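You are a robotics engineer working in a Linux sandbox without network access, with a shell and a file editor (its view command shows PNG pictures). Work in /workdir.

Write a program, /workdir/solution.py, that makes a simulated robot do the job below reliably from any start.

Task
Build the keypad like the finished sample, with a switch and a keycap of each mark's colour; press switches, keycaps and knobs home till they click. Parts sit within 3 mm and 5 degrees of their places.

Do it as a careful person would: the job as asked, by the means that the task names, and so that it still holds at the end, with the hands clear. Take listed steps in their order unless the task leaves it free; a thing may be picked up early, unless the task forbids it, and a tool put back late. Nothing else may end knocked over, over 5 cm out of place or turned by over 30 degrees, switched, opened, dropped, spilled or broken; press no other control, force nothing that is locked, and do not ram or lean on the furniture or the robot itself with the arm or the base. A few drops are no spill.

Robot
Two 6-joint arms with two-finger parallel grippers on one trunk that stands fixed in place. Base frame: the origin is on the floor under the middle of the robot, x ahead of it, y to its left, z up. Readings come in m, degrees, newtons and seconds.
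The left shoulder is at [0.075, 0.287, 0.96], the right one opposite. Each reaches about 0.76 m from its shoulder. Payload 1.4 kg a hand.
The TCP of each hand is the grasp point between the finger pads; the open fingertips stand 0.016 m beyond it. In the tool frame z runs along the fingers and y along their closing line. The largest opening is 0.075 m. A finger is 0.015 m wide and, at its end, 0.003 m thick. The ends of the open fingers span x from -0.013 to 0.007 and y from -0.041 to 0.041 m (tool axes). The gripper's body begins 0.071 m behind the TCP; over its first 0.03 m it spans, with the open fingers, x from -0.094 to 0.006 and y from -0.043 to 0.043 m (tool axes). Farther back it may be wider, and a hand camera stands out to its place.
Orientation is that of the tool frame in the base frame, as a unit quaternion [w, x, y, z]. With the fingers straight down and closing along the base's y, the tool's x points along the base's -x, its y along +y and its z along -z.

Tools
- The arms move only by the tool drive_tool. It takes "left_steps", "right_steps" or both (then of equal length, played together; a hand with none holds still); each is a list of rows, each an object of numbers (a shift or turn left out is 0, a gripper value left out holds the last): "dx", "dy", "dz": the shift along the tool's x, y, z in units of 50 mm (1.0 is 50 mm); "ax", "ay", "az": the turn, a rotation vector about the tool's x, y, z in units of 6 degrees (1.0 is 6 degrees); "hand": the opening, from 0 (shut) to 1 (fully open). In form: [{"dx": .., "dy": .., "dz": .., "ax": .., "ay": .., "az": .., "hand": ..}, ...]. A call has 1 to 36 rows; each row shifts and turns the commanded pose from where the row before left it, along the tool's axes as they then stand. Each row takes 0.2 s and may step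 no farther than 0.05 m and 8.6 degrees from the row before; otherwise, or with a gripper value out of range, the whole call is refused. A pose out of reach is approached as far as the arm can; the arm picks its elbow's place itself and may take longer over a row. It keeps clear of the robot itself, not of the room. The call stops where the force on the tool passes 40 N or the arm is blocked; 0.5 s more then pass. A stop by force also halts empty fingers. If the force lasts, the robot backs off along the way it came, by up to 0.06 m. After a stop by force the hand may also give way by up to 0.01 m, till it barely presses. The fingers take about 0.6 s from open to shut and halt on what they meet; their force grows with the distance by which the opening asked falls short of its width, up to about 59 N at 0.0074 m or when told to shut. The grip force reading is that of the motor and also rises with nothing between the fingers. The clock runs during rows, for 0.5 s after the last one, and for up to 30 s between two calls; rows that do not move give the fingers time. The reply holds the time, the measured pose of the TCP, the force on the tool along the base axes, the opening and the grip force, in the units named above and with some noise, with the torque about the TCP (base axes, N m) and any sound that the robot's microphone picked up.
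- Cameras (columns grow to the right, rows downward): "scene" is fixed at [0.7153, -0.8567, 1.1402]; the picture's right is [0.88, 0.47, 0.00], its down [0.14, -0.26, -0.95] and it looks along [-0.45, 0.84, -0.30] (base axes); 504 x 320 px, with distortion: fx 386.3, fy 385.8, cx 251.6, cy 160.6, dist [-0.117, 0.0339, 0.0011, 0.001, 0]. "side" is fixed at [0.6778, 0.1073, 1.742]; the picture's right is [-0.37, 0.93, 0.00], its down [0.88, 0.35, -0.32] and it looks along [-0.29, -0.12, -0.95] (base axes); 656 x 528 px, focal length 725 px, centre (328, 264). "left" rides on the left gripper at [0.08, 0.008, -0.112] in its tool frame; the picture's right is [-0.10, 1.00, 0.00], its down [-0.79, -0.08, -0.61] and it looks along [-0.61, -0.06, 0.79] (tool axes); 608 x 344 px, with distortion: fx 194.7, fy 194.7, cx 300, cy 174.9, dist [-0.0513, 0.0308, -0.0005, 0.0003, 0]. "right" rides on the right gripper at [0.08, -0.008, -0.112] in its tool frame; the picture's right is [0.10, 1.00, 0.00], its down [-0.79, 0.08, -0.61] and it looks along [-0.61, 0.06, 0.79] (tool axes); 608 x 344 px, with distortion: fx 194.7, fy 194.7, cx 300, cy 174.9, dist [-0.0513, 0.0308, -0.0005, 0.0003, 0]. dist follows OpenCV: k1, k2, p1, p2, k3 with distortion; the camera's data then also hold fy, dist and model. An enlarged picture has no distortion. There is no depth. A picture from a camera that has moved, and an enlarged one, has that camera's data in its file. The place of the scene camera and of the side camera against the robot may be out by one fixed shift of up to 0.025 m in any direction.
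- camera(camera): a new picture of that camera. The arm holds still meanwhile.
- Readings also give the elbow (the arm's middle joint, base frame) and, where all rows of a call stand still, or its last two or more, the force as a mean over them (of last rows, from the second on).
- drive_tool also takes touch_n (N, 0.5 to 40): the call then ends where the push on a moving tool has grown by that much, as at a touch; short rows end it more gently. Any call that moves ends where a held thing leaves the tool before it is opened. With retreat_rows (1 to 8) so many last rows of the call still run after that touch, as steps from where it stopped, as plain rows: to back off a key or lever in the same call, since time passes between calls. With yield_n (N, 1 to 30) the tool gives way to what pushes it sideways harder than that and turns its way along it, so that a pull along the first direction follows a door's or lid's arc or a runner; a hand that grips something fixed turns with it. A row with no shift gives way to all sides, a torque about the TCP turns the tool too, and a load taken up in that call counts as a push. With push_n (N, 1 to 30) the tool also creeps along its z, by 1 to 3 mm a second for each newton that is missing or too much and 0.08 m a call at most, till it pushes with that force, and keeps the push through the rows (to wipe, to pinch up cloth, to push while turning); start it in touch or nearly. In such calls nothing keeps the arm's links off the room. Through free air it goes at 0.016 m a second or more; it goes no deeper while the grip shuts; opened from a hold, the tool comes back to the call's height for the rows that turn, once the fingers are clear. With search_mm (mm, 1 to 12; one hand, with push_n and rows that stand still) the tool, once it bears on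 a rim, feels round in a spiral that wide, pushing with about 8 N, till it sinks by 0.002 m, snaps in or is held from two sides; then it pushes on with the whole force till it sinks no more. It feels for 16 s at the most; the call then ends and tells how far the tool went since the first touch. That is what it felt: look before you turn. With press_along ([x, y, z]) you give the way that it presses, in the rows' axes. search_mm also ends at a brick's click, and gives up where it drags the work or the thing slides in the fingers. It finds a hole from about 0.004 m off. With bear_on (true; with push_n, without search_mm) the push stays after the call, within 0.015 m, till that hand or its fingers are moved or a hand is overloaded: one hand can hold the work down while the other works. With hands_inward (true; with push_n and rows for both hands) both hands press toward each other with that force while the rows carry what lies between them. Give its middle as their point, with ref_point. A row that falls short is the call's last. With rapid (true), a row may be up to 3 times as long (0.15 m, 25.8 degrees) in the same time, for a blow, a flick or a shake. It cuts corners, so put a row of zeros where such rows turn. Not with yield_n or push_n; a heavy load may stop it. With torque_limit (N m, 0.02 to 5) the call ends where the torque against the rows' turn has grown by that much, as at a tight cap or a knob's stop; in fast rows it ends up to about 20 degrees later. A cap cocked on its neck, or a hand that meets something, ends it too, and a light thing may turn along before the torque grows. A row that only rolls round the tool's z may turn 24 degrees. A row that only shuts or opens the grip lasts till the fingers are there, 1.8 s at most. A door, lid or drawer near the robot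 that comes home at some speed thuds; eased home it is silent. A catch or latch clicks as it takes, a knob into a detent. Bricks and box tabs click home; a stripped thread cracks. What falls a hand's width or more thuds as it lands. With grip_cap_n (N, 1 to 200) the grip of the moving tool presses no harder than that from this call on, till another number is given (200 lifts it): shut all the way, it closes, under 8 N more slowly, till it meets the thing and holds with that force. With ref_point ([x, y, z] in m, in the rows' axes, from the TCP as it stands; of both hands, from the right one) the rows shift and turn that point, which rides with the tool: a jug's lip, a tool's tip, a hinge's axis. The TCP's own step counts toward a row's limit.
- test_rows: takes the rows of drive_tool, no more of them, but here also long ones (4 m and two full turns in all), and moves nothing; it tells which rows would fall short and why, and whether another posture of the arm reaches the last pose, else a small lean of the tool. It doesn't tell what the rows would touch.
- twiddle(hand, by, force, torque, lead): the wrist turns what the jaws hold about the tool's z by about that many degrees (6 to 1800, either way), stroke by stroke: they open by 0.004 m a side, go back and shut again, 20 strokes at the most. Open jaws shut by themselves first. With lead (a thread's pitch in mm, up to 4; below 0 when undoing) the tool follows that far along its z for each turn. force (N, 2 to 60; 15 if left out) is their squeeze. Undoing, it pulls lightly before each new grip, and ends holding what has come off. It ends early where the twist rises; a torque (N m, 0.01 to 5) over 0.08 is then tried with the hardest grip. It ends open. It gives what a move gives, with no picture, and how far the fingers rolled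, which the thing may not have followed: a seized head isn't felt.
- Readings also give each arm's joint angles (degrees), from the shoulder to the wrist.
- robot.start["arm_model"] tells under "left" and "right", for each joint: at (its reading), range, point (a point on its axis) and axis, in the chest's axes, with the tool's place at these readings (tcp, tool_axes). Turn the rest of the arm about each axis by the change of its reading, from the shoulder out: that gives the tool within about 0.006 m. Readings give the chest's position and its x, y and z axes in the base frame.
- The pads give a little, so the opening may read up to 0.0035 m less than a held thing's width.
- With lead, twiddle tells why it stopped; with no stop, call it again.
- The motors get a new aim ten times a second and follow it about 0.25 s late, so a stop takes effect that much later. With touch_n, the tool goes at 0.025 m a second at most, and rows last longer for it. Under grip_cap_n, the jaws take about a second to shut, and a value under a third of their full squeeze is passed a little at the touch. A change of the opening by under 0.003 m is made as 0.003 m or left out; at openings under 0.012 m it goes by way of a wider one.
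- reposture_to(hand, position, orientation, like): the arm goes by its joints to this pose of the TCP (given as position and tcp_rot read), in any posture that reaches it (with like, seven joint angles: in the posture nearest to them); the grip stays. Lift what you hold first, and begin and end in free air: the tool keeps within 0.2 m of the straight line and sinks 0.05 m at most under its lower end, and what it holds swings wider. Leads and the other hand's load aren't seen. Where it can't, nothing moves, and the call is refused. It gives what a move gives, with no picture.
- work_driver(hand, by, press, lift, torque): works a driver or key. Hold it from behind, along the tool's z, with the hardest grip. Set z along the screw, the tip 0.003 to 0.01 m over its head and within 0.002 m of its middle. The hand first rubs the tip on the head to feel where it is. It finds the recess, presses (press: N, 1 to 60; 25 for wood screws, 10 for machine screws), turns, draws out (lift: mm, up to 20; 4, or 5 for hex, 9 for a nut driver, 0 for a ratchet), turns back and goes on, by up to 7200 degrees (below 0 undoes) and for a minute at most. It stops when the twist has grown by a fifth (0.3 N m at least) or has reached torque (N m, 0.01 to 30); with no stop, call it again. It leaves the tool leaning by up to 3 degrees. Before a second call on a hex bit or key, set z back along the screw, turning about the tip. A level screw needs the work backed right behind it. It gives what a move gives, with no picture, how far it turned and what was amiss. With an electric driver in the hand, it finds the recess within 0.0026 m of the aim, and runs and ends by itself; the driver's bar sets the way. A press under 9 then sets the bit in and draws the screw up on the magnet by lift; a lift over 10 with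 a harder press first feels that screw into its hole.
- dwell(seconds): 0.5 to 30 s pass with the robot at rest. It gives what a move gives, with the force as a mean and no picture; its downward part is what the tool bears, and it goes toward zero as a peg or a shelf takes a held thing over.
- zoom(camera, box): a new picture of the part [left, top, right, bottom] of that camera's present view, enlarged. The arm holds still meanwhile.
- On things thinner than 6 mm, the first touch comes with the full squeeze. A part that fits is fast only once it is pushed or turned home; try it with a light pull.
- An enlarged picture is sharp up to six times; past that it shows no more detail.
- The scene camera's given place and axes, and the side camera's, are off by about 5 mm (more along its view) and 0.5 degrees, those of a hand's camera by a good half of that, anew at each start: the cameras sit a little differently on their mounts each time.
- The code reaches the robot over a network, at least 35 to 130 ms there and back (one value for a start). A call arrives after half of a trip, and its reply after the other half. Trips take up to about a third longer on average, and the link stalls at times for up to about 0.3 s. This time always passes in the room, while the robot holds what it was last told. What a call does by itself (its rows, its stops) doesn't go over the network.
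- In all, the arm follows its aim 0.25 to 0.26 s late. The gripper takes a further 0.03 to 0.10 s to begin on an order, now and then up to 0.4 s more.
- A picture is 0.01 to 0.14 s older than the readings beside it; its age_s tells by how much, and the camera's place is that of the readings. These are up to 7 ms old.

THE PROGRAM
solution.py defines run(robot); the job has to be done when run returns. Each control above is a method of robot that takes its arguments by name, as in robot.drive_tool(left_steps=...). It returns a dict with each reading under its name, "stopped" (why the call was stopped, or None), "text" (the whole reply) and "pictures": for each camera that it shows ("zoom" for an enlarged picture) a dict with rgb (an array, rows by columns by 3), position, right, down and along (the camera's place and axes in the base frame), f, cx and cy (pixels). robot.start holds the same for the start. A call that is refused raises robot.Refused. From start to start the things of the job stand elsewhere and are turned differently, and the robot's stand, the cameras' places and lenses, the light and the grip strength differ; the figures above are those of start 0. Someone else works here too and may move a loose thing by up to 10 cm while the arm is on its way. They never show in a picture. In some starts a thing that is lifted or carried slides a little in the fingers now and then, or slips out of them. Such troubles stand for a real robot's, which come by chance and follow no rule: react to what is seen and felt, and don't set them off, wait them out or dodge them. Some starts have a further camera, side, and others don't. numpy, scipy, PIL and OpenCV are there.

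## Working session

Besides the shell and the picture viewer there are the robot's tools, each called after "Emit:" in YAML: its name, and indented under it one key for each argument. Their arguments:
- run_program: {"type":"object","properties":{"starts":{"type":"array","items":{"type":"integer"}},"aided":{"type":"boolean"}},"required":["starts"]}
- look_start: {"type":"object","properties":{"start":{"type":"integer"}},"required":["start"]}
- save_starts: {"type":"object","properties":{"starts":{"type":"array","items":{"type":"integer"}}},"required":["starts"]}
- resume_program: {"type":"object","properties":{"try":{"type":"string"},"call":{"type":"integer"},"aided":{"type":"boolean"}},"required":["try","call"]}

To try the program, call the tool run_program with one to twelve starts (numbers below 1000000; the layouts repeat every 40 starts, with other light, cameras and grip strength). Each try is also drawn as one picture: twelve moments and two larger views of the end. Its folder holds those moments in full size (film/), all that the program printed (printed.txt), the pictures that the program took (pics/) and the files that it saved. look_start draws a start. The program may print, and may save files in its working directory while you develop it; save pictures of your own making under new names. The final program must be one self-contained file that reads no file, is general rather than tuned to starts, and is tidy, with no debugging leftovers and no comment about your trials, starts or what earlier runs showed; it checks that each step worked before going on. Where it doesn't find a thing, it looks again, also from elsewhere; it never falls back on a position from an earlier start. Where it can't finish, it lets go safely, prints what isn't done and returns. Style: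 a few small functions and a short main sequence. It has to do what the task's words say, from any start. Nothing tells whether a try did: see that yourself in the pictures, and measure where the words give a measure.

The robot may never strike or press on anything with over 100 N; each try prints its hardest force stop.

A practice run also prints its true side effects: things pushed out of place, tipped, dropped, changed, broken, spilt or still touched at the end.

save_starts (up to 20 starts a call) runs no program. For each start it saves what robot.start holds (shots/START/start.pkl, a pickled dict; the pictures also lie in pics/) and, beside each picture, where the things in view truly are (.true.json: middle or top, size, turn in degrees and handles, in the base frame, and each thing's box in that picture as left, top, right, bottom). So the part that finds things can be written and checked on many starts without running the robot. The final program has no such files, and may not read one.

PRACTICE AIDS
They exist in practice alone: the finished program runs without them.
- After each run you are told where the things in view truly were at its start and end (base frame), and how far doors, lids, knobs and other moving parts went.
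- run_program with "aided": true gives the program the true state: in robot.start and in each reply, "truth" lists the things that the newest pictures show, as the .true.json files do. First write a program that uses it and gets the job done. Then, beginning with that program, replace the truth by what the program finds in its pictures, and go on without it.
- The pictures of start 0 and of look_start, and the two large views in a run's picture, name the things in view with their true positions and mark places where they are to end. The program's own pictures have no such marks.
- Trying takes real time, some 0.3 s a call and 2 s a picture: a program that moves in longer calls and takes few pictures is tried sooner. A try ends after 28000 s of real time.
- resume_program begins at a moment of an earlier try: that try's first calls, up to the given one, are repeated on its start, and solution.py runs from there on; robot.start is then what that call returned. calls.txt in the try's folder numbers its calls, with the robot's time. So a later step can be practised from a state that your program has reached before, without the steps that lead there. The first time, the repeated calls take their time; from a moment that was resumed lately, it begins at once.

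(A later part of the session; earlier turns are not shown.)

```bash
cd /workdir; cat dev/src/g_job.py
```

```text
# ---------------------------------------------------------------- taking a part

def close_in(bench, plan):
    """Goes over a part until a look from there bears out the part and one of the grasps planned for it."""
    arm = None
    for visit in range(7):
        grasp = min(plan(), key=lambda way: way.cost + way.arm.parked * (0.3 + visit ** 2))
        part, hover = grasp.part, (grasp.pose @ grasp.hand).raised(HOVER)
        in_sight = grasp.arm is arm and apart(hover, arm.hand) < 0.05 and part.quality > SURE
        in_sight = in_sight and (visit > 2 or turn_between(hover, arm.hand) < 35 * DEG)
        arm = bench.use(grasp.arm.side)
        arm.travel(hover, opening_for(grasp.width))
        if in_sight:
            return grasp
        bench.lost_at = part.pose.p
        if part.kind.case:
            see_case(bench, arm, bench.case.inv @ part.pose.p, wide=True)
            continue
        view = arm.look(part.pose.p, 1.7 if part.kind.large else 3 if part.kind.toppled else 2.2)
        if part.kind is BEZEL:
            bench.loose.remove(part)
            pose, quality = along_bezel(view, *track(view, BEZEL.shape, part.pose, 0.035, 8))
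            if quality > 0.5:
                bench.note(Part(BEZEL, part.colour, arm.level(pose) @ pose, quality))
        else:
            bench.scan_parts(view, sought=part)
    raise Setback("it is not where it was seen")


def reach_round(grasp):
    """Lowers the open fingers until the camera shows the part between them as planned. Returns its pose."""
    arm, kind, pose, blocked = grasp.arm, grasp.part.kind, grasp.pose, 0
    tolerance = np.array([1.5, 2.5, 0.55 if kind.turns == 4 else 1.0]) * MM
    tolerance *= 1.7 if kind is KNOB or kind.toppled else 1
    for step in range(7):
        arm.approach((pose @ grasp.hand).raised(0.016 if step == 0 else 0))
        arm.learn(0.8 if step == 0 else 0.5)
        view = arm.look(pose @ [0, 0, kind.grip + 3 * MM], 2 if kind.large else 6)
        guesses = [pose] if step or kind.turns > 4 else [pose.turned(k * DEG) for k in (-4, -2, 0, 2, 4)]
        guess = view.align(kind.shape, guesses, int((0.009 if step == 0 else 0.004) * view.scale(pose.p)))
        guess = guess if kind.on_side or grasp.pose.lean > PROPPED else flat(*guess.p, guess.yaw)
        fit = view.refine(kind.shape, guess, 0.01, doubt(kind), (12, 8, 6, 4, 3, 2))
        pose, quality = along_bezel(view, *fit) if kind is BEZEL else fit
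        if quality < 0.35:
            raise Setback("it is not where it was seen")
        miss = (pose.inv @ arm.hand).p - grasp.hand.p
        if step and np.all(np.abs(miss) < tolerance * (0.85 + 0.15 * step)):
            return pose
        blocked = blocked + 1 if step and miss[2] > 3.5 * MM else 0
        if blocked == 3:
            break
    raise Setback("the hand does not get round it")


def take(bench, grasp):
    arm, part, kind = grasp.arm, grasp.part, grasp.part.kind
    bench.handled = part.label
    bench.loose = [other for other in bench.loose
                   if other is not part and (kind.name == "knob" or other.label != part.label)]
    pose = reach_round(grasp)
    held, part.pose = arm.hand.inv @ pose, flat(*pose.p, pose.yaw)
    arm.grip(0)
    if not kind.width - (0.011 if kind.toppled else 0.0038) < arm.opening < grasp.width + 2 * MM:
        arm.grip(opening_for(grasp.width))
        raise Setback("the fingers missed it")
    arm.holding = part
    arm.held = arm.gripped = Pose(held.p * [1, 0, 1], rot(np.cross(held.R[:, 1], grasp.hand.R[1])) @ held.R)


def let_go(arm, by):
    arm.holding = None
    arm.grip(arm.opening + by)
    arm.rise()


def put_down(bench, arm, pose):
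    part = arm.holding
    if part.kind.case:
        carry_case(bench, arm, pose)
    else:
        arm.travel(Pose((*pose.p[:2], TABLE + HOVER), pose.R) @ arm.held.inv)
    arm.lift(part.pose.p[2] + 0.008 - arm.bottom(arm.tcp), pace=0.008)
    arm.settle()
    pose = arm.hand @ arm.held
    if part.kind.case:
        bench.case = flat(*pose.p, pose.yaw) @ part.kind.case
    else:
        bench.note(Part(part.kind, part.colour, flat(*pose.p[:2], arm.bottom(arm.tcp), pose.yaw), 1.0))
    let_go(arm, 0.012)


def carry_case(bench, arm, goal):
    """Carries the case slowly and level, just above the parts on the table."""
    case, height = arm.holding, arm.holding.pose.p[2] + 0.042
    arm.lift(height + 0.01 - (arm.hand @ arm.held).p[2], pace=0.007)
    see_held(arm, arm.look(arm.hand @ arm.held @ case.kind.case.p, 1.8))
    start, height = arm.hand @ arm.held, height + arm.aim.p[2] - arm.tcp.p[2]
    route = case_route(bench, arm, *(flat(*pose.p[:2], height, pose.yaw) for pose in (start, goal)))
    if not arm.drive([arm.tcp_for(pose @ arm.held.inv) for pose in route]):
        raise Setback("the arm is blocked")
    see_held(arm, arm.look(arm.hand @ arm.held @ case.kind.case.p, 1.8))


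def move(bench, plan):
    """Takes a part, and sets it down again if the plan is for a stop on the table."""
    grasp = close_in(bench, plan)
    take(bench, grasp)
    if grasp.stop:
        put_down(bench, grasp.arm, grasp.target)
    return grasp


def fetch(bench, kind, seat, colour):
    """Gets a part into the hand that is to fit it. Returns that arm and the part's pose in the case."""
    def plan():
        part = bench.locate(kind, colour)
        return moves < 2 and ways_to_free(bench, part) or ways_to_seat(bench, part, seat, may_stop=stops < 2)

    stops = 0
    for moves in range(8):
        grasp = move(bench, plan)
        if not grasp.stop:
            return grasp.arm, grasp.target
        stops += grasp.part.kind is kind and grasp.part.colour == colour
    raise Setback("it does not come to stand upright")


def clear_site(bench):
    """Grasps that take one of the parts off the work site."""
    parts = blockers(bench)
    if not parts:
        raise Setback("the place is empty after all")
    nearest = min(parts, key=lambda part: norm((part.pose.p - bench.lost_at)[:2]))
    return ways_aside(bench, nearest, nearest_side(bench.site.p))


def blockers(bench):
    return [part for part, there in zip(bench.loose, in_the_way(bench, bench.site.p, bench.site.R)) if there]


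def draw_case_near(bench):
    """Carries the case to where the arms can work on it upright and press hard, after clearing that place."""
    checked = None
    for _ in range(24):
        with setbacks(bench, "case"):
            bench.find_case()
            bench.site = site = work_site(bench)
            if not site:
                break
            just_seen, checked = checked and apart(site, checked) < 0.03, None
            if not just_seen:
                bench.visit(station_for(site.p))
                checked = site
            elif blockers(bench):
                move(bench, lambda: clear_site(bench))
            else:
                arm = move(bench, lambda: ways_to_site(bench)).arm
                arm.grip(0.05)
                see_case(bench, arm, bench.case.inv @ arm.hand.p * [0.5, 0, 0], wide=True)
    bench.site, bench.berth = None, bench.case


# ---------------------------------------------------------------- fitting a part

FORCES = (9, 16, 22, 28)


def see_held(arm, view, screens=()):
    """Measures how the part lies in the fingers, in which it may have slid or turned. Returns how sure that is."""
    kind, sight, pads = arm.holding.kind, arm.gripped.p - arm.mount.p, view.screens
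    view.screens = [*pads, *screens]
    drift = sight * (sight @ (arm.held.p - arm.gripped.p)) / (sight @ sight)
    prior = arm.hand @ Pose(arm.held.p - drift, arm.gripped.R)
    pose, quality = view.refine(kind.shape, prior, 0.4 * MM, 0.5 * DEG, (4, 3, 2))
    if quality < 0.55:
        pivot = arm.hand @ Pose(TIP)
        for turn in (0, -4, 4, -8, 8, -13, 13, -19, 19):
            guess = pivot @ Pose(R=rot([0, turn * DEG, 0])) @ pivot.inv @ prior
            guess = view.align(kind.shape, [guess], int(0.006 * view.scale(prior.p)))
            slid, better = view.refine(kind.shape, guess, 1.5 * MM, np.array([0.5, 1.5, 0.5]) * DEG, (6, 4, 3, 2))
            better -= 0.08 + 0.012 * turn_between(slid, prior) / DEG
            if better > max(quality, 0.5):
                pose, quality, arm.gripped = slid, better, arm.hand.inv @ slid
    arm.held = arm.hand.inv @ pose
    view.screens = pads + placed(FRAME if kind is BEZEL else kind.shape, pose)
    if turn_between(pose, prior) > 10 * DEG:
        raise Setback("it has turned in the fingers")
    return quality


def see_case(bench, arm, point, wide=False):
    """Measures the case's pose, and that of the part in the hand, in a picture around a point of the case."""
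    hidden = bool(arm.holding) and arm.holding.kind is BEZEL
    view = arm.look(bench.case @ point, 1.8 if wide or hidden else 4)
    if arm.holding:
        see_held(arm, view, [] if wide or hidden else bench.tall_things())
    if wide:
        pose, quality = bench.track_case(view, 0.032, 8)
    else:
        sway = RIGID if hidden or bench.has(BEZEL) else 1.5 * DEG
        pose, quality = track_along(view, bench.keypad, bench.case, sway)
    if credit(pose, quality) < 0.33 or bench.agreement(view, pose) < (2 if wide and hidden else -1):
        if not wide:
            return see_case(bench, arm, point, wide=True)
        bench.lose_case()
        raise Setback("the case is not where it was seen")
    fix = arm.level(pose) if wide else Pose()
    view.pose, view.screens, bench.case = fix @ view.pose, placed(view.screens, fix), fix @ pose
    return view


def off_seat(bench, arm, target):
    """Where the part in the hand is, counted from its seat."""
    return ((bench.case @ target).inv @ arm.hand @ arm.held).p


def insert(bench, arm, target):
    """Lowers the part onto its seat, again and again around the measured place, until it goes in."""
    kind = arm.holding.kind
    sight = target @ [-0.02 if kind is BEZEL else 0, 0, kind.rim]
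    inside = kind.rim - (3 * MM if kind.rim > 0.01 else 1.4 * MM)

    def lower(height, ahead=0.0):
        arm.approach((bench.case @ target @ Pose((ahead, 0, height))) @ arm.held.inv)

    def offset():
        if off_seat(bench, arm, target)[2] > inside - 3 * MM:
            see_case(bench, arm, sight)
        return off_seat(bench, arm, target)

    aside = np.copysign(0.058, ((bench.case @ target).inv @ BASES[arm.side])[1]) if kind is BEZEL else 0
    arm.travel(bench.case @ target @ Pose((0, aside, max(kind.rim + 0.024, 0.05 - kind.home))) @ arm.held.inv)
    see_case(bench, arm, target.p, wide=True)
    for height, gain in ((0.013, 0.8), (0.005, 0.5)):
        lower(kind.rim + height)
        arm.learn(gain)
        offset()
    for tries, ahead in enumerate((0, 0, -1, 1, 0, -1, 1, -2, 2, 0, -3, 3), 1):
        lower(kind.rim - kind.plunge, ahead * MM)
        miss = offset()
        if miss[2] > inside:
            arm.learn(0.4, touching=True)
            if norm(miss[:2]) < 1.6 * MM or miss[2] < kind.rim - 0.3 * MM:
                arm.press(3.5, rub=0.003)
                miss = offset()
        if miss[2] < inside + min(tries, 3) * 0.3 * MM and norm(miss[:2]) < 3 * MM:
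            arm.lift(-max(0.0, miss[2]) - 2 * MM, pace=0.004)
            return
    raise Setback("it does not go in")


def press_until_click(arm, before, forces):
    for newtons in forces:
        if arm.clicks == before:
            arm.press(newtons)


def press_knob(bench, arm, target, before):
    """Presses a knob home step by step. If it only rests on the tip of its post, it tilts in the fingers."""
    for newtons in FORCES:
        press_until_click(arm, before, [newtons])
        if arm.clicks > before:
            return
        quality = see_held(arm, arm.look(bench.case @ target @ (0, 0, KNOB.rim), 4))
        if len(arm.balked) < 3 and (quality < 0.5 or (bench.case.inv @ arm.hand @ arm.held).lean > 7 * DEG):
            raise Setback("it tilts on its post")
    see_case(bench, arm, target.p)


def set_in(bench, kind, seat, colour):
    """Fetches a part, presses it into its seat and lets go. Returns the arm that did."""
    arm, target = fetch(bench, kind, seat, colour)
    before = arm.clicks
    insert(bench, arm, target)
    if kind is KNOB:
        press_knob(bench, arm, target, before)
    else:
        press_until_click(arm, before, {SWITCH: (9, 14), BEZEL: (4,)}.get(kind, FORCES))
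    high = kind in (BEZEL, KNOB) and off_seat(bench, arm, target)[2] > kind.rim / 2
    if high and arm.clicks == before and len(arm.balked) < 3:
        raise Setback("it has missed its post")
    let_go(arm, 0.004 if kind.turns == 4 else 0.01)
    arm.grip(FULL_OPENING if kind is BEZEL else 0.04)
    return arm


def bezel_in_place(bench, arm, seat):
    """Whether the bezel is seen in its seat. If it is seen off it, it is entered as a loose part again."""
    view = arm.look(seat.p, 1.8)
    pose, quality = along_bezel(view, *track(view, BEZEL.shape, seat, 0.005))
    if quality > 0.5 and apart(pose, seat) > 0.011:
        bench.note(Part(BEZEL, "white", pose, quality))
        return False
    return quality > 0.5


def in_place(bench, arm, kind, target):
    """Whether a part is seen in its seat or close above it. A knob askew on its post is told by its colour."""
    if kind is BEZEL:
        return bezel_in_place(bench, arm, bench.case @ target)
    view = see_case(bench, arm, target.p)
    view.screens += bench.tall_things() + placed(CASE[:1], bench.case)
    seat = bench.case @ target
    fits = [view.refine(kind.shape, seat.raised(height * MM), np.array([0.5, 0.5, 2]) * MM, doubt(kind), (6, 4, 3, 2))
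            for height in (0, 1.5, 4, 8)]
    askew = kind is KNOB and hue_gap(view.hue([prism(4, 4, 10, 16)], seat, 0.3), BRASS) < 7
    return askew or max(quality for _, quality in fits) > 0.4


def poke(bench, kind, target):
    """Presses a part home with the closed fingertips. Returns the arm that did."""
    bench.find_case()
    top = target.p + kind.height * UP
    arm, hand = choose_poke(bench, top)
    bench.use(arm.side).travel((bench.case @ hand).raised(0.04), 0)
    see_case(bench, arm, top, wide=True)
    for height in (0.014, 0.007):
        arm.approach((bench.case @ hand).raised(height))
        arm.learn(0.7)
        see_case(bench, arm, top)
    before = arm.clicks
    arm.approach((bench.case @ hand).raised(-0.003))
    press_until_click(arm, before, FORCES)
    arm.rise()
    arm.grip(0.04)
    return arm


# ---------------------------------------------------------------- the job

@contextmanager
def setbacks(bench, subject):
    """Reports a setback, raises the hands and puts back what they hold, so that the step can be begun anew."""
    bench.handled = None
    try:
        yield
    except (Setback, bench.robot.Refused) as setback:
        print(f"{subject}: {setback}")
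        bench.upset |= {bench.handled} if bench.handled else set()
        for arm in bench.arms.values():
            with suppress(Setback, bench.robot.Refused):
                if not arm.parked:
                    bench.lost_at = arm.hand.p
                    arm.balked.append(arm.hand)
                    arm.rise()
                if arm.holding:
                    put_down(bench, bench.use(arm.side), arm.holding.pose)


def prepare(bench, part):
    """Has the case within easy reach and out of the way to a part, as long as its posts can be held."""
    bench.find_case()
    moved = not bench.berth or apart(bench.case, bench.berth) > 0.025
    if not bench.has(BEZEL) and (moved or hinders(bench, bench.case.p, bench.case.R, part)):
        draw_case_near(bench)


def build(bench, kind, seat, colour):
    """Fits one part, beginning anew after a setback, and enters it as fitted once it is seen in its seat."""
    bench.begin_step()
    before, pokes, seated = bench.clicks, 0, False
    for _ in range(14):
        if bench.vain_searches >= 2:
            return
        with setbacks(bench, f"{colour} {kind.name}"):
            if seated or bench.clicks > before:
                pokes, arm = pokes + 1, poke(bench, kind, seat)
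            else:
                prepare(bench, bench.best(kind, colour))
                arm, seated = set_in(bench, kind, seat, colour), True
            clicked = bench.clicks > before
            if not in_place(bench, arm, kind, seat) and not (clicked and seated):
                before, seated = bench.clicks, False
                raise Setback("it is not in its seat")
            if clicked or not kind.clicks or pokes >= 3:
                bench.fitted.append((kind, seat))
                return
            seated = True


def supported(bench, kind, seat):
    """Whether the part that goes beneath one is there."""
    if kind is KEYCAP:
        return any(other is SWITCH and apart(pose, seat) < MM for other, pose in bench.fitted)
    return kind is not KNOB or bench.has(BEZEL)


def build_layer(bench, layer):
    """Fits all parts of one sort. Those that fail are tried once more, when the others are out of the way."""
    for _ in range(2):
        for kind, seat, colour in bench.missing():
            if kind is layer and supported(bench, kind, seat):
                build(bench, kind, seat, colour)


def clicks_owed(bench):
    return sum(kind.clicks for kind, _ in bench.fitted) - bench.clicks


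def press_all_home(bench):
    """Presses on keys and knobs in turn while a click is lacking, as one part may have popped another out."""
    for kind, seat in 2 * bench.fitted:
        if kind in (KEYCAP, KNOB) and clicks_owed(bench) > 0:
            with setbacks(bench, kind.name):
                poke(bench, kind, seat)


def report(bench):
    for kind, _, colour in bench.missing():
        print(f"Not done: {colour} {kind.name}")
    if clicks_owed(bench) > 0:
        print(f"Not done: {clicks_owed(bench)} of the parts did not click home")


def run(robot):
    bench = Bench(robot)
    with setbacks(bench, "Not done, the keypad"):
        survey(bench)
        for layer in (SWITCH, KEYCAP, BEZEL, KNOB):
            build_layer(bench, layer)
        press_all_home(bench)
        report(bench)
    for arm in bench.arms.values():
        with setbacks(bench, f"{arm.side} arm"):
            bench.park(arm)
```

```bash
cd /workdir/dev; K=0.5 python3 show.py 062_start13003 4 'pics/547_*png' 'pics/550_*png' 'pics/552_*png' 'pics/554_*png' 'pics/558_*png' 'pics/561_*png' 'pics/563_*png' 'pics/565_*png' 'pics/571_*png' 'pics/573_*png' 'pics/576_*png' 'pics/578_*png' 'pics/580_*png' 'pics/582_*png' 'pics/589_*png' 'pics/591_*png'; cat src/d_arm.py
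```

```text
/workdir/runs/062_start13003 16
# ---------------------------------------------------------------- the arms

BASES = {"left": np.array([0.06, 0.3, 0.96]), "right": np.array([0.06, -0.3, 0.96])}
STIFFNESS = np.array([80, 80, 80, 10, 10, 10.0])
TIP = np.array([6.3, 0, 15.7]) * MM
FULL_OPENING = 0.075
USUAL_LAG = np.array([0, 0, -3 * MM, 0, 0, 0])
LAG_RANGE = np.r_[[8 * MM] * 3, [5 * DEG] * 3]
CLEAR = TABLE + 0.065


def tool(heading, tilt):
    """The hand's axes with the fingers down, then swung by tilt towards the heading."""
    return rot(heading * UP) @ rot([0, -tilt, 0]) @ np.diag([-1.0, 1, -1])


def wrist_for(side, pose):
    """The wrist's place from the shoulder, and the angle by which the arm is swung to the left."""
    wrist = pose @ [-0.044, 0, -0.1662] - BASES[side]
    return wrist, np.arctan2(wrist[1], wrist[0])


def joints_for(side, pose):
    wrist, swing = wrist_for(side, pose)
    R = rot(-swing * UP) @ pose.R
    yaw, pitch = np.arcsin(np.clip(R[1, 2], -1, 1)), np.arctan2(-R[2, 2], R[0, 2])
    across = (rot([0, pitch, 0]) @ rot(yaw * UP)).T @ R[:, 1]
    out, up = np.hypot(*wrist[:2]) - 0.02 - 0.074 * np.cos(pitch), wrist[2] + 0.074 * np.sin(pitch)
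    upper, fore, span = 0.264, np.hypot(0.245, 0.06), np.hypot(out, up)
    shoulder = np.pi / 2 - np.arctan2(up, out) - corner_angle(upper, span, fore)
    elbow = np.pi - corner_angle(upper, fore, span) + np.arctan2(0.06, 0.245)
    roll = np.arctan2(across[2], across[1])
    return np.array([swing, shoulder, elbow, pitch - shoulder - elbow + np.pi / 2, yaw, roll])


def corner_angle(a, b, opposite):
    return np.arccos(np.clip((a * a + b * b - opposite * opposite) / (2 * a * b), -1, 1))


def pose_for(side, q):
    pose = Pose(BASES[side])
    for turn, link in (([0, 0, q[0]], [0.02, 0, 0]), ([0, q[1], 0], [0, 0, 0.264]),
                       ([0, q[2] - np.pi / 2, 0], [0.245, 0, 0.06]), ([0, q[3], 0], [0.074, 0, 0]),
                       ([0, 0, q[4]], [0, 0, 0]), ([q[5], 0, 0], [0.1662, 0, -0.044])):
        pose = pose @ Pose(R=rot(turn)) @ Pose(link)
    return pose @ Pose(R=rot([0, np.pi / 2, 0]))


class Arm:
    """One arm. aim is the commanded pose, tcp the one that is read, hand the best guess at the true one."""

    def __init__(self, robot, side):
        self.robot, self.side = robot, side
        self.skew, self.skews = np.zeros(3), []
        self.lag, self.shortfalls, self.balked = USUAL_LAG, 0, []
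        self.holding, self.held, self.clicks, self.parked = None, None, 0, False
        self.read(robot.start)
        self.aim = self.tcp
        self.lens = picture = robot.start["pictures"][side]
        axes = Rotation.from_matrix(np.array([picture["right"], picture["down"], picture["along"]]).T)
        self.mount = self.tcp.inv @ Pose(picture["position"], axes.as_matrix())

    def read(self, reply):
        w, x, y, z = reply[self.side + "_tcp_rot"]
        self.tcp = Pose(reply[self.side + "_position"], Rotation.from_quat([x, y, z, w]).as_matrix())
        self.opening, self.joints = reply[self.side + "_width"], list(reply[self.side + "_joint angles"])
        heard = str(reply.get("heard"))
        self.clicks += heard.count("snap") + heard.count("click") - heard.count("pop")

    def swing(self, pose):
        return rot(wrist_for(self.side, pose)[1] * UP)

    def hand_at(self, tcp):
        """The hand's true pose for one that is read. The joints' errors tilt it by a skew that swings with the arm."""
        return Pose(tcp.p, rot(self.swing(tcp) @ self.skew) @ tcp.R)

    def tcp_for(self, hand):
        return Pose(hand.p, rot(self.swing(hand) @ -self.skew) @ hand.R)

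    @property
    def hand(self):
        return self.hand_at(self.tcp)

    def send(self, rows):
        reply = self.robot.drive_tool(**{self.side + "_steps": rows})
        self.read(reply)
        self.parked = False
        self.shortfalls += "out of reach" in reply["text"]
        if reply["stopped"]:
            self.aim = self.tcp
        return not reply["stopped"]

    def drive(self, path, rest=1, opening=None):
        """Leads the aim through the poses. False if the arm was stopped on the way."""
        rows = []
        for pose in path:
            for goal in glide(self.aim, pose, 0.045, 0.14):
                row, self.aim = self.aim.inv @ goal, goal
                values = np.r_[row.p / 0.05, rotvec(row.R) / (6 * DEG)].tolist()
                rows.append(dict(zip(("dx", "dy", "dz", "ax", "ay", "az"), values)))
        rows += [{"dx": 0.0} for _ in range(rest)]
        if opening is not None:
            rows[0]["hand"] = min(1.0, opening / FULL_OPENING)
        finished = all(self.send(rows[k:k + 36]) for k in range(0, len(rows), 36))
        if self.holding and self.opening < 0.4 * self.holding.kind.width:
            self.holding = None
            raise Setback("it slipped out of the fingers")
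        return finished

    def grip(self, opening):
        self.send([{"hand": min(1.0, opening / FULL_OPENING)}])

    def lift(self, height, pace=0.012):
        return self.drive(glide(self.aim, self.aim.raised(height), pace, 1))

    def settle(self):
        """Goes down in short steps until the hand no longer follows."""
        for _ in range(5):
            height = self.tcp.p[2]
            if not self.lift(-0.007) or height - self.tcp.p[2] < 0.003:
                return

    def bottom(self, tcp):
        """The height of the lowest point of the fingers and of what they hold."""
        points = np.vstack([TIP, self.held @ self.holding.kind.points]) if self.holding else TIP[None]
        return (self.hand_at(tcp) @ points)[:, 2].min()

    def rise(self, level=CLEAR):
        if self.bottom(self.tcp) < level - 0.008:
            self.lift(level + 4 * MM - self.bottom(self.aim))

    def travel(self, hand, opening=None):
        """Rises clear of the things on the table, then swings the joints to a pose in free air."""
        goal = self.tcp_for(hand)
        for _ in range(4):
            self.rise(min(CLEAR, self.bottom(goal)) if apart(goal, self.tcp) < 0.03 else CLEAR)
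            start, end = joints_for(self.side, self.aim), joints_for(self.side, goal)
            n = int(max(np.abs(end - start).max() / 0.09, norm(goal.p - self.aim.p) / 0.03)) + 1
            floors = np.linspace(self.bottom(self.aim), self.bottom(goal), n + 1)[1:]
            path = [pose_for(self.side, q) for q in np.linspace(start, end, n + 1)[1:]]
            path = [pose.raised(max(0, z - self.bottom(pose))) for pose, z in zip(path, floors)]
            if self.drive(path, 2, opening) and self.on_aim():
                return
        self.balked.append(hand)
        raise Setback("the arm does not get there")

    def on_aim(self):
        """Whether the hand is where it was sent. If not, the aim is set anew to where it is."""
        if not self.shortfalls and norm(self.aim.p - self.tcp.p) < 0.02 and turn_between(self.aim, self.tcp) < 7 * DEG:
            return True
        self.aim, self.lag, self.shortfalls = self.tcp, USUAL_LAG, 0
        x, y, z, w = Rotation.from_matrix(self.tcp.R).as_quat().tolist()
        with suppress(self.robot.Refused):
            self.read(self.robot.reposture_to(hand=self.side, position=self.tcp.p.tolist(), orientation=[w, x, y, z],
                                              like=self.joints))
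        return False

    def approach(self, hand):
        """Comes down on a pose, always by the same loop, so that the joints lag by the same amount."""
        goal = self.tcp_for(hand)
        end = Pose(goal.p + self.lag[:3], rot(self.lag[3:]) @ goal.R)
        sideways = self.swing(end)[:, 1]
        loop = ((10, 26), (10, 26), (4, 25), (0, 22), (0, 17), (0, 12), (0, 8), (0, 4), (0, 0))
        out = [self.aim.raised(h) for h in (0.012, 0.024)] if self.aim.p[2] < end.p[2] + 0.02 else []
        if not self.drive(out + [end.moved((side * sideways + up * UP) * MM) for side, up in loop]):
            raise Setback("the arm is blocked")
        if self.shortfalls > 1 or self.shortfalls and norm(self.aim.p - self.tcp.p) > 0.018:
            raise Setback("it is out of reach this way")

    def learn(self, gain, touching=False):
        """Takes note of how far the last approach ended from its aim."""
        lag = np.r_[self.aim.p - self.tcp.p, rotvec(self.aim.R @ self.tcp.R.T)]
        lag = self.lag + gain * (lag - self.lag) * ([1, 1, 0, 0, 0, 0] if touching else 1)
        self.lag = np.clip(lag, USUAL_LAG - LAG_RANGE, USUAL_LAG + LAG_RANGE)

    def yielding(self, force):
        """How far the joints give when the fingertips bear on something with a force."""
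        q = joints_for(self.side, self.tcp)
        here = pose_for(self.side, q) @ TIP
        levers = np.array([pose_for(self.side, q + step) @ TIP - here for step in np.eye(6) * 1e-6]) / 1e-6
        return levers @ force / STIFFNESS

    def press(self, newtons, rub=0.0):
        """Presses straight down on what the hand touches, circling by rub, and lets off again."""
        start, q, give = self.aim, joints_for(self.side, self.aim), self.yielding(-newtons * UP)
        give *= min(1.0, 0.14 / norm(pose_for(self.side, q + give).p - self.tcp.p))
        ramp = [pose_for(self.side, q + give * k) for k in (0.15, 0.3, 0.45, 0.6, 0.75, 0.9, 1)]
        circle = [ramp[-1].moved(rot(k * UP)[:, 0] * rub) for k in range(13 if rub else 2)]
        if not self.drive(ramp + circle + ramp[::-2] + [start], rest=0):
            self.aim = self.tcp

    def look(self, point, zoom):
        camera = self.hand @ self.mount
        whole = View(self.lens, camera)
        half = whole.size / zoom / 2
        middle = np.clip(whole.pixel(point), half, whole.size - half)
        reply = self.robot.zoom(camera=self.side, box=np.r_[middle - half, middle + half].tolist())
        if self.side + "_position" in reply:
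            self.read(reply)
        return View(reply["pictures"]["zoom"], self.hand @ self.mount, placed(fingers(self.opening), self.hand))

    def level(self, pose):
        """Learns the skew from a thing that lies level and is seen at a pose. Returns how that moves what was seen."""
        before, skew = self.hand, self.skew + np.cross(pose.R[:, 2], UP) @ self.swing(self.tcp)
        if norm(skew) < 10 * DEG:
            self.skews.append(skew)
            self.skew = np.median(self.skews[-5:], axis=0)
        return self.hand @ before.inv

    def picture_fingers(self):
        """Pictures of the fingers at three openings, each with their shape, in the hand's frame."""
        shots = []
        for opening in (0.05, 0.035, 0.02):
            self.grip(opening)
            view = self.look(self.hand @ [0, 0, 0.008], 6)
            view.pose, view.screens = self.mount, []
            shots.append((view, fingers(self.opening, [FINGER_END])))
        return shots

    def place_camera(self, shots):
        """Corrects the camera's place on the hand by where it sees the fingers."""
        guesses = [Pose(self.mount.p * k) for k in np.linspace(-0.08, 0.08, 33)]
        k, slide = best_slide([sum(view.match(shape, guess, 60)[0] for view, shape in shots) for guess in guesses])
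        guess = guesses[k].moved(self.mount.R[:, :2] @ slide / shots[0][0].scale(guesses[k].p))
        offsets = [view.refine(shape, guess, MM, 0.05 * DEG, (3, 2))[0].p for view, shape in shots]
        self.mount = self.mount.moved(-np.median(offsets, axis=0))
```

View /workdir/view/g.png

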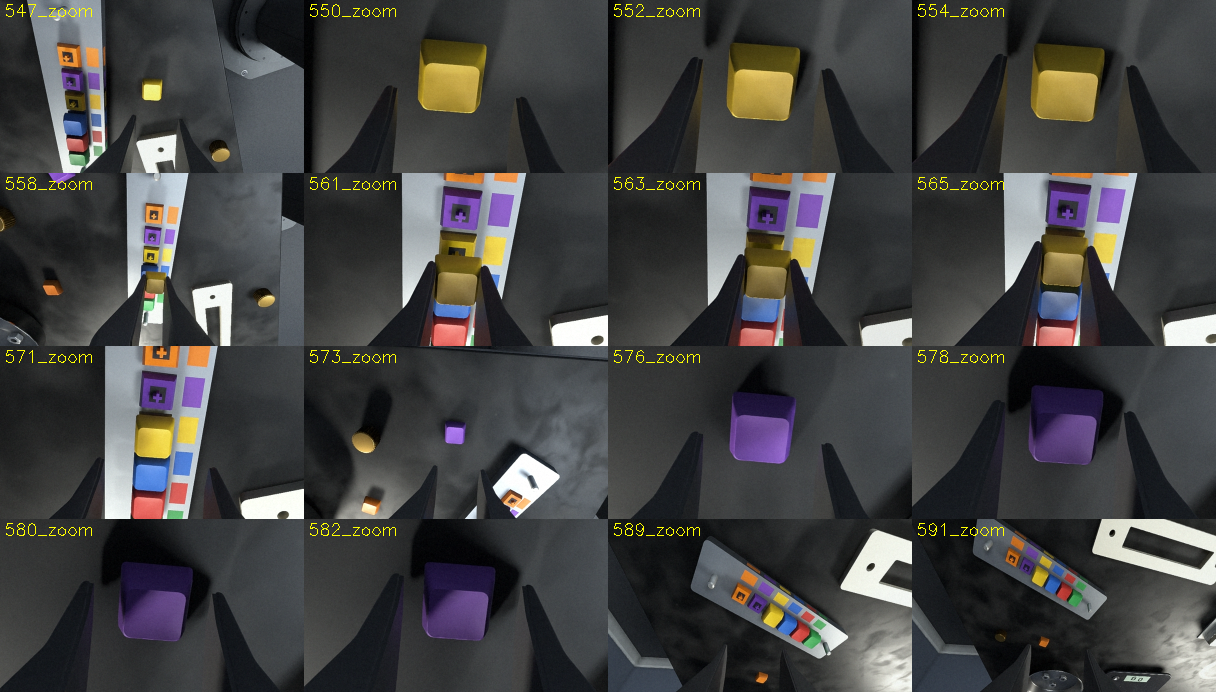

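Emit:
run_program:
  starts: [13018,13019,13021,13022,13024,13025,13026,13027]

```text
start 13018: the program ran to its end; ended at 1227 s after 671 calls; force stops 0; side effects: none; picture: runs/063_start13018/film.png
truly, at the start (base frame, m): keypad case middle [0.534, -0.113, 0.768], turned -100.0 degrees; keypad bezel middle [0.405, 0.02, 0.754], turned -90.0 degrees; green key switch middle [0.435, 0.172, 0.758], turned 113.0 degrees; green keycap middle [0.521, 0.032, 0.755], turned -3.0 degrees; red key switch middle [0.405, 0.247, 0.758], turned 74.0 degrees; red keycap middle [0.433, -0.195, 0.755], turned -151.0 degrees; blue key switch middle [0.357, 0.009, 0.758], turned -8.0 degrees; blue keycap middle [0.34, 0.161, 0.755], turned 29.0 degrees; yellow key switch middle [0.433, -0.113, 0.758], turned 160.0 degrees; yellow keycap middle [0.552, 0.097, 0.755], turned 156.0 degrees; purple key switch middle [0.371, -0.135, 0.758], turned 8.0 degrees; purple keycap middle [0.457, 0.008, 0.755], turned 33.0 degrees; orange key switch middle [0.357, 0.077, 0.758], turned -76.0 degrees; orange keycap middle [0.467, 0.049, 0.755], turned -67.0 degrees; brass knob middle [0.477, 0.1, 0.758], turned 155.0 degrees; brass knob middle [0.394, -0.276, 0.758], turned 42.0 degrees
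truly, at the end (base frame, m): keypad case middle [0.495, -0.174, 0.768], turned -84.0 degrees; keypad bezel middle [0.495, -0.175, 0.77], turned 96.0 degrees; green key switch middle [0.49, -0.127, 0.769], turned -84.0 degrees; green keycap middle [0.49, -0.127, 0.777], turned -174.0 degrees; red key switch middle [0.492, -0.146, 0.769], turned 95.0 degrees; red keycap middle [0.492, -0.146, 0.777], turned -174.0 degrees; blue key switch middle [0.494, -0.165, 0.769], turned -175.0 degrees; blue keycap middle [0.494, -0.165, 0.777], turned -174.0 degrees; yellow key switch middle [0.496, -0.183, 0.769], turned 97.0 degrees; yellow keycap middle [0.496, -0.183, 0.777], turned 6.0 degrees; purple key switch middle [0.498, -0.202, 0.769], turned -85.0 degrees; purple keycap middle [0.498, -0.202, 0.777], turned -84.0 degrees; orange key switch middle [0.5, -0.221, 0.769], turned -174.0 degrees; orange keycap middle [0.5, -0.221, 0.777], turned 96.0 degrees; brass knob middle [0.488, -0.098, 0.782], turned 147.0 degrees; brass knob middle [0.503, -0.25, 0.782], turned 31.0 degrees
blue switch: it is not where it was seen

start 13019: the program ran to its end; ended at 1014 s after 563 calls; force stops 0; side effects: none; picture: runs/063_start13019/film.png
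truly, at the start (base frame, m): keypad case middle [0.52, 0.12, 0.768], turned -90.0 degrees; keypad bezel middle [0.387, 0.187, 0.754], turned -95.0 degrees; green key switch middle [0.455, 0.118, 0.758], turned -176.0 degrees; green keycap middle [0.465, -0.135, 0.755], turned -75.0 degrees; red key switch middle [0.419, 0.451, 0.758], turned 33.0 degrees; red keycap middle [0.436, 0.028, 0.755], turned 177.0 degrees; blue key switch middle [0.451, 0.248, 0.758], turned 47.0 degrees; blue keycap middle [0.479, -0.005, 0.755], turned -128.0 degrees; yellow key switch middle [0.405, 0.352, 0.758], turned 91.0 degrees; yellow keycap middle [0.458, 0.193, 0.755], turned 134.0 degrees; purple key switch middle [0.37, 0.316, 0.758], turned 60.0 degrees; purple keycap middle [0.366, -0.005, 0.755], turned 129.0 degrees; orange key switch middle [0.582, 0.15, 0.758], turned 100.0 degrees; orange keycap middle [0.434, -0.058, 0.755], turned -102.0 degrees; brass knob middle [0.58, 0.11, 0.758], turned 72.0 degrees; brass knob middle [0.402, -0.103, 0.758], turned 52.0 degrees
truly, at the end (base frame, m): keypad case middle [0.519, 0.119, 0.768], turned -90.0 degrees; keypad bezel middle [0.52, 0.119, 0.77], turned -90.0 degrees; green key switch middle [0.519, 0.167, 0.769], turned 90.0 degrees; green keycap middle [0.519, 0.167, 0.777], turned 0.0 degrees; red key switch middle [0.519, 0.148, 0.769], turned -180.0 degrees; red keycap middle [0.519, 0.148, 0.777], turned -90.0 degrees; blue key switch middle [0.519, 0.129, 0.769], turned 90.0 degrees; blue keycap middle [0.519, 0.129, 0.777], turned -180.0 degrees; yellow key switch middle [0.519, 0.11, 0.769], turned 0.0 degrees; yellow keycap middle [0.519, 0.11, 0.777], turned 90.0 degrees; purple key switch middle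 [0.519, 0.091, 0.769], turned 1.0 degrees; purple keycap middle [0.519, 0.091, 0.777], turned 90.0 degrees; orange key switch middle [0.519, 0.072, 0.769], turned -1.0 degrees; orange keycap middle [0.519, 0.072, 0.777], turned -180.0 degrees; brass knob middle [0.519, 0.043, 0.782], turned 9.0 degrees; brass knob middle [0.519, 0.195, 0.782], turned 47.0 degrees
blue switch: it is not where it was seen
brass knob: it has missed its post

start 13021: the program ran to its end; ended at 1069 s after 589 calls; force stops 0; side effects: none; picture: runs/063_start13021/film.png
truly, at the start (base frame, m): keypad case middle [0.47, -0.03, 0.768], turned -90.0 degrees; keypad bezel middle [0.355, -0.03, 0.754], turned -90.0 degrees; green key switch middle [0.395, 0.108, 0.758], turned -94.0 degrees; green keycap middle [0.409, 0.065, 0.755], turned -131.0 degrees; red key switch middle [0.333, 0.151, 0.758], turned -64.0 degrees; red keycap middle [0.482, -0.308, 0.755], turned -73.0 degrees; blue key switch middle [0.373, 0.285, 0.758], turned 105.0 degrees; blue keycap middle [0.416, -0.113, 0.755], turned 19.0 degrees; yellow key switch middle [0.523, 0.029, 0.758], turned 160.0 degrees; yellow keycap middle [0.304, -0.108, 0.755], turned -4.0 degrees; purple key switch middle [0.363, 0.216, 0.758], turned 50.0 degrees; purple keycap middle [0.486, -0.198, 0.755], turned -165.0 degrees; orange key switch middle [0.386, 0.143, 0.758], turned 69.0 degrees; orange keycap middle [0.313, -0.216, 0.755], turned -40.0 degrees; brass knob middle [0.375, -0.152, 0.758], turned -171.0 degrees; brass knob middle [0.497, -0.239, 0.758], turned -56.0 degrees
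truly, at the end (base frame, m): keypad case middle [0.469, -0.03, 0.768], turned -90.0 degrees; keypad bezel middle [0.47, -0.031, 0.77], turned -90.0 degrees; green key switch middle [0.469, 0.017, 0.769], turned -180.0 degrees; green keycap middle [0.469, 0.017, 0.777], turned -180.0 degrees; red key switch middle [0.469, -0.002, 0.769], turned -90.0 degrees; red keycap middle [0.469, -0.002, 0.777], turned 0.0 degrees; blue key switch middle [0.469, -0.021, 0.769], turned 90.0 degrees; blue keycap middle [0.469, -0.021, 0.777], turned -1.0 degrees; yellow key switch middle [0.47, -0.04, 0.768], turned 179.0 degrees; yellow keycap middle [0.47, -0.04, 0.777], turned 0.0 degrees; purple key switch middle [0.47, -0.059, 0.769], turned 90.0 degrees; purple keycap middle [0.47, -0.059, 0.777], turned 180.0 degrees; orange key switch middle [0.47, -0.078, 0.769], turned 90.0 degrees; orange keycap middle [0.47, -0.078, 0.777], turned 0.0 degrees; brass knob middle [0.469, 0.046, 0.782], turned -46.0 degrees; brass knob middle [0.47, -0.106, 0.782], turned 85.0 degrees

start 13022: the program ran to its end; ended at 1075 s after 628 calls; force stops 0; side effects: none; picture: runs/063_start13022/film.png
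truly, at the start (base frame, m): keypad case middle [0.535, -0.008, 0.768], turned 126.0 degrees; keypad bezel middle [0.406, -0.046, 0.754], turned -91.0 degrees; green key switch middle [0.39, 0.151, 0.758], turned 128.0 degrees; green keycap middle [0.639, -0.299, 0.755], turned -67.0 degrees; red key switch middle [0.448, 0.343, 0.758], turned -24.0 degrees; red keycap middle [0.528, -0.296, 0.755], turned -53.0 degrees; blue key switch middle [0.503, -0.174, 0.758], turned -59.0 degrees; blue keycap middle [0.5, -0.132, 0.755], turned 87.0 degrees; yellow key switch middle [0.443, 0.295, 0.758], turned -96.0 degrees; yellow keycap middle [0.455, -0.126, 0.755], turned 1.0 degrees; purple key switch middle [0.355, -0.08, 0.758], turned 65.0 degrees; purple keycap middle [0.551, -0.159, 0.755], turned -151.0 degrees; orange key switch middle [0.353, 0.043, 0.758], turned -73.0 degrees; orange keycap middle [0.55, -0.226, 0.755], turned 159.0 degrees; brass knob middle [0.378, -0.187, 0.758], turned -138.0 degrees; brass knob middle [0.6, -0.206, 0.758], turned -169.0 degrees
truly, at the end (base frame, m): keypad case middle [0.448, -0.224, 0.768], turned 170.0 degrees; keypad bezel middle [0.449, -0.224, 0.77], turned 170.0 degrees; green key switch middle [0.495, -0.232, 0.769], turned -9.0 degrees; green keycap middle [0.495, -0.232, 0.777], turned -100.0 degrees; red key switch middle [0.477, -0.229, 0.769], turned -100.0 degrees; red keycap middle [0.477, -0.229, 0.777], turned -10.0 degrees; blue key switch middle [0.458, -0.225, 0.769], turned 170.0 degrees; blue keycap middle [0.458, -0.225, 0.777], turned 80.0 degrees; yellow key switch middle [0.439, -0.222, 0.769], turned 81.0 degrees; yellow keycap middle [0.439, -0.222, 0.777], turned -9.0 degrees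; purple key switch middle [0.42, -0.219, 0.768], turned 80.0 degrees; purple keycap middle [0.42, -0.219, 0.777], turned 80.0 degrees; orange key switch middle [0.402, -0.215, 0.769], turned -100.0 degrees; orange keycap middle [0.402, -0.215, 0.777], turned 170.0 degrees; brass knob middle [0.374, -0.21, 0.782], turned 153.0 degrees; brass knob middle [0.523, -0.237, 0.782], turned 110.0 degrees

start 13024: the program ran to its end; ended at 1149 s after 646 calls; force stops 0; side effects: none; picture: runs/063_start13024/film.png
truly, at the start (base frame, m): keypad case middle [0.518, 0.057, 0.768], turned -89.0 degrees; keypad bezel middle [0.405, 0.07, 0.754], turned -90.0 degrees; green key switch middle [0.366, 0.325, 0.758], turned -137.0 degrees; green keycap middle [0.51, -0.165, 0.755], turned -104.0 degrees; red key switch middle [0.389, 0.265, 0.758], turned -91.0 degrees; red keycap middle [0.46, 0.026, 0.755], turned 115.0 degrees; blue key switch middle [0.461, 0.161, 0.758], turned -68.0 degrees; blue keycap middle [0.422, 0.196, 0.755], turned 135.0 degrees; yellow key switch middle [0.407, -0.086, 0.758], turned 35.0 degrees; yellow keycap middle [0.573, 0.123, 0.755], turned -138.0 degrees; purple key switch middle [0.432, 0.377, 0.758], turned -142.0 degrees; purple keycap middle [0.384, -0.179, 0.755], turned 57.0 degrees; orange key switch middle [0.447, 0.246, 0.758], turned 138.0 degrees; orange keycap middle [0.399, -0.041, 0.755], turned -100.0 degrees; brass knob middle [0.46, -0.061, 0.758], turned 24.0 degrees; brass knob middle [0.462, -0.152, 0.758], turned 65.0 degrees
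truly, at the end (base frame, m): keypad case middle [0.42, 0.299, 0.768], turned -89.0 degrees; keypad bezel middle [0.421, 0.299, 0.77], turned -89.0 degrees; green key switch middle [0.42, 0.346, 0.769], turned 90.0 degrees; green keycap middle [0.42, 0.346, 0.777], turned -180.0 degrees; red key switch middle [0.42, 0.327, 0.769], turned 91.0 degrees; red keycap middle [0.42, 0.327, 0.777], turned 1.0 degrees; blue key switch middle [0.42, 0.308, 0.769], turned -180.0 degrees; blue keycap middle [0.42, 0.308, 0.777], turned 90.0 degrees; yellow key switch middle [0.42, 0.289, 0.769], turned -1.0 degrees; yellow keycap middle [0.42, 0.289, 0.777], turned -180.0 degrees; purple key switch middle [0.421, 0.27, 0.769], turned 91.0 degrees; purple keycap middle [0.421, 0.27, 0.777], turned 1.0 degrees; orange key switch middle [0.421, 0.251, 0.769], turned 1.0 degrees; orange keycap middle [0.421, 0.251, 0.777], turned -89.0 degrees; brass knob middle [0.42, 0.375, 0.782], turned -17.0 degrees; brass knob middle [0.421, 0.223, 0.782], turned -21.0 degrees

start 13025: the program ran to its end; ended at 1422 s after 735 calls; force stops 0; side effects: none; picture: runs/063_start13025/film.png
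truly, at the start (base frame, m): keypad case middle [0.571, 0.061, 0.768], turned 81.0 degrees; keypad bezel middle [0.405, 0.07, 0.754], turned -90.0 degrees; green key switch middle [0.356, 0.429, 0.758], turned -39.0 degrees; green keycap middle [0.439, -0.105, 0.755], turned 73.0 degrees; red key switch middle [0.377, 0.234, 0.758], turned -161.0 degrees; red keycap middle [0.423, -0.184, 0.755], turned 145.0 degrees; blue key switch middle [0.406, 0.373, 0.758], turned 9.0 degrees; blue keycap middle [0.397, 0.196, 0.755], turned -134.0 degrees; yellow key switch middle [0.386, 0.3, 0.758], turned 6.0 degrees; yellow keycap middle [0.422, -0.062, 0.755], turned -41.0 degrees; purple key switch middle [0.53, 0.444, 0.758], turned -70.0 degrees; purple keycap middle [0.475, 0.048, 0.755], turned 163.0 degrees; orange key switch middle [0.473, 0.141, 0.758], turned -2.0 degrees; orange keycap middle [0.578, -0.152, 0.755], turned -39.0 degrees; brass knob middle [0.536, -0.084, 0.758], turned 179.0 degrees; brass knob middle [0.355, 0.136, 0.758], turned -49.0 degrees
truly, at the end (base frame, m): keypad case middle [0.42, 0.283, 0.768], turned 95.0 degrees; keypad bezel middle [0.42, 0.283, 0.77], turned 95.0 degrees; green key switch middle [0.424, 0.236, 0.769], turned 95.0 degrees; green keycap middle [0.424, 0.236, 0.777], turned 4.0 degrees; red key switch middle [0.422, 0.255, 0.769], turned -85.0 degrees; red keycap middle [0.422, 0.255, 0.777], turned 95.0 degrees; blue key switch middle [0.421, 0.274, 0.769], turned -86.0 degrees; blue keycap middle [0.421, 0.274, 0.777], turned -175.0 degrees; yellow key switch middle [0.419, 0.293, 0.769], turned 96.0 degrees; yellow keycap middle [0.419, 0.293, 0.777], turned 94.0 degrees; purple key switch middle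 [0.418, 0.312, 0.769], turned 94.0 degrees; purple keycap middle [0.418, 0.312, 0.777], turned -175.0 degrees; orange key switch middle [0.416, 0.331, 0.769], turned 95.0 degrees; orange keycap middle [0.416, 0.331, 0.777], turned 95.0 degrees; brass knob middle [0.414, 0.359, 0.782], turned -24.0 degrees; brass knob middle [0.426, 0.208, 0.782], turned -130.0 degrees
red switch: it is not where it was seen
brass knob: it has turned in the fingers

start 13026: the program ran to its end; ended at 1096 s after 595 calls; force stops 0; side effects: none; picture: runs/063_start13026/film.png
truly, at the start (base frame, m): keypad case middle [0.47, -0.03, 0.768], turned -90.0 degrees; keypad bezel middle [0.368, -0.017, 0.754], turned -78.0 degrees; green key switch middle [0.451, 0.087, 0.758], turned -83.0 degrees; green keycap middle [0.522, -0.032, 0.755], turned 37.0 degrees; red key switch middle [0.3, -0.055, 0.758], turned -101.0 degrees; red keycap middle [0.439, -0.24, 0.755], turned -29.0 degrees; blue key switch middle [0.343, 0.191, 0.758], turned 172.0 degrees; blue keycap middle [0.395, 0.123, 0.755], turned -53.0 degrees; yellow key switch middle [0.366, 0.232, 0.758], turned 7.0 degrees; yellow keycap middle [0.33, 0.138, 0.755], turned -167.0 degrees; purple key switch middle [0.326, -0.148, 0.758], turned -140.0 degrees; purple keycap middle [0.534, 0.029, 0.755], turned 18.0 degrees; orange key switch middle [0.321, 0.246, 0.758], turned -123.0 degrees; orange keycap middle [0.492, -0.167, 0.755], turned -103.0 degrees; brass knob middle [0.379, -0.174, 0.758], turned -57.0 degrees; brass knob middle [0.52, -0.121, 0.758], turned 7.0 degrees
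truly, at the end (base frame, m): keypad case middle [0.47, -0.03, 0.768], turned -90.0 degrees; keypad bezel middle [0.471, -0.03, 0.77], turned -90.0 degrees; green key switch middle [0.47, 0.018, 0.769], turned 0.0 degrees; green keycap middle [0.47, 0.018, 0.777], turned 0.0 degrees; red key switch middle [0.47, -0.001, 0.769], turned -91.0 degrees; red keycap middle [0.47, -0.001, 0.777], turned 89.0 degrees; blue key switch middle [0.47, -0.02, 0.769], turned 179.0 degrees; blue keycap middle [0.47, -0.02, 0.777], turned -1.0 degrees; yellow key switch middle [0.47, -0.04, 0.769], turned -89.0 degrees; yellow keycap middle [0.47, -0.04, 0.777], turned -180.0 degrees; purple key switch middle [0.47, -0.059, 0.769], turned -91.0 degrees; purple keycap middle [0.47, -0.059, 0.777], turned 90.0 degrees; orange key switch middle [0.47, -0.078, 0.769], turned -1.0 degrees; orange keycap middle [0.47, -0.078, 0.777], turned -90.0 degrees; brass knob middle [0.47, 0.046, 0.782], turned -161.0 degrees; brass knob middle [0.47, -0.106, 0.782], turned -6.0 degrees
white bezel: it slipped out of the fingers
white bezel: it slipped out of the fingers

start 13027: the program ran to its end; ended at 999 s after 557 calls; force stops 0; side effects: none; picture: runs/063_start13027/film.png
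truly, at the start (base frame, m): keypad case middle [0.494, 0.188, 0.768], turned -167.0 degrees; keypad bezel middle [0.355, 0.12, 0.754], turned -90.0 degrees; green key switch middle [0.318, 0.343, 0.758], turned 80.0 degrees; green keycap middle [0.302, -0.066, 0.755], turned -95.0 degrees; red key switch middle [0.357, 0.337, 0.758], turned 110.0 degrees; red keycap middle [0.394, -0.081, 0.755], turned 21.0 degrees; blue key switch middle [0.338, 0.294, 0.758], turned -39.0 degrees; blue keycap middle [0.518, -0.011, 0.755], turned 49.0 degrees; yellow key switch middle [0.343, 0.432, 0.758], turned 145.0 degrees; yellow keycap middle [0.51, 0.057, 0.755], turned -140.0 degrees; purple key switch middle [0.461, 0.099, 0.758], turned 43.0 degrees; purple keycap middle [0.512, 0.103, 0.755], turned -25.0 degrees; orange key switch middle [0.298, 0.052, 0.758], turned 26.0 degrees; orange keycap middle [0.449, 0.049, 0.755], turned 49.0 degrees; brass knob middle [0.394, 0.276, 0.758], turned -121.0 degrees; brass knob middle [0.316, 0.01, 0.758], turned -142.0 degrees
truly, at the end (base frame, m): keypad case middle [0.495, 0.189, 0.768], turned -168.0 degrees; keypad bezel middle [0.495, 0.189, 0.77], turned 12.0 degrees; green key switch middle [0.541, 0.199, 0.769], turned 101.0 degrees; green keycap middle [0.541, 0.199, 0.777], turned 12.0 degrees; red key switch middle [0.522, 0.195, 0.769], turned 101.0 degrees; red keycap middle [0.522, 0.195, 0.777], turned 103.0 degrees; blue key switch middle [0.504, 0.191, 0.769], turned 12.0 degrees; blue keycap middle [0.504, 0.191, 0.777], turned 102.0 degrees; yellow key switch middle [0.485, 0.187, 0.769], turned -168.0 degrees; yellow keycap middle [0.485, 0.187, 0.777], turned -78.0 degrees; purple key switch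 middle [0.467, 0.183, 0.769], turned 12.0 degrees; purple keycap middle [0.467, 0.183, 0.777], turned 12.0 degrees; orange key switch middle [0.448, 0.179, 0.769], turned 12.0 degrees; orange keycap middle [0.448, 0.179, 0.777], turned 12.0 degrees; brass knob middle [0.569, 0.205, 0.782], turned -168.0 degrees; brass knob middle [0.42, 0.173, 0.782], turned 160.0 degrees
brass knob: it has turned in the fingers
```

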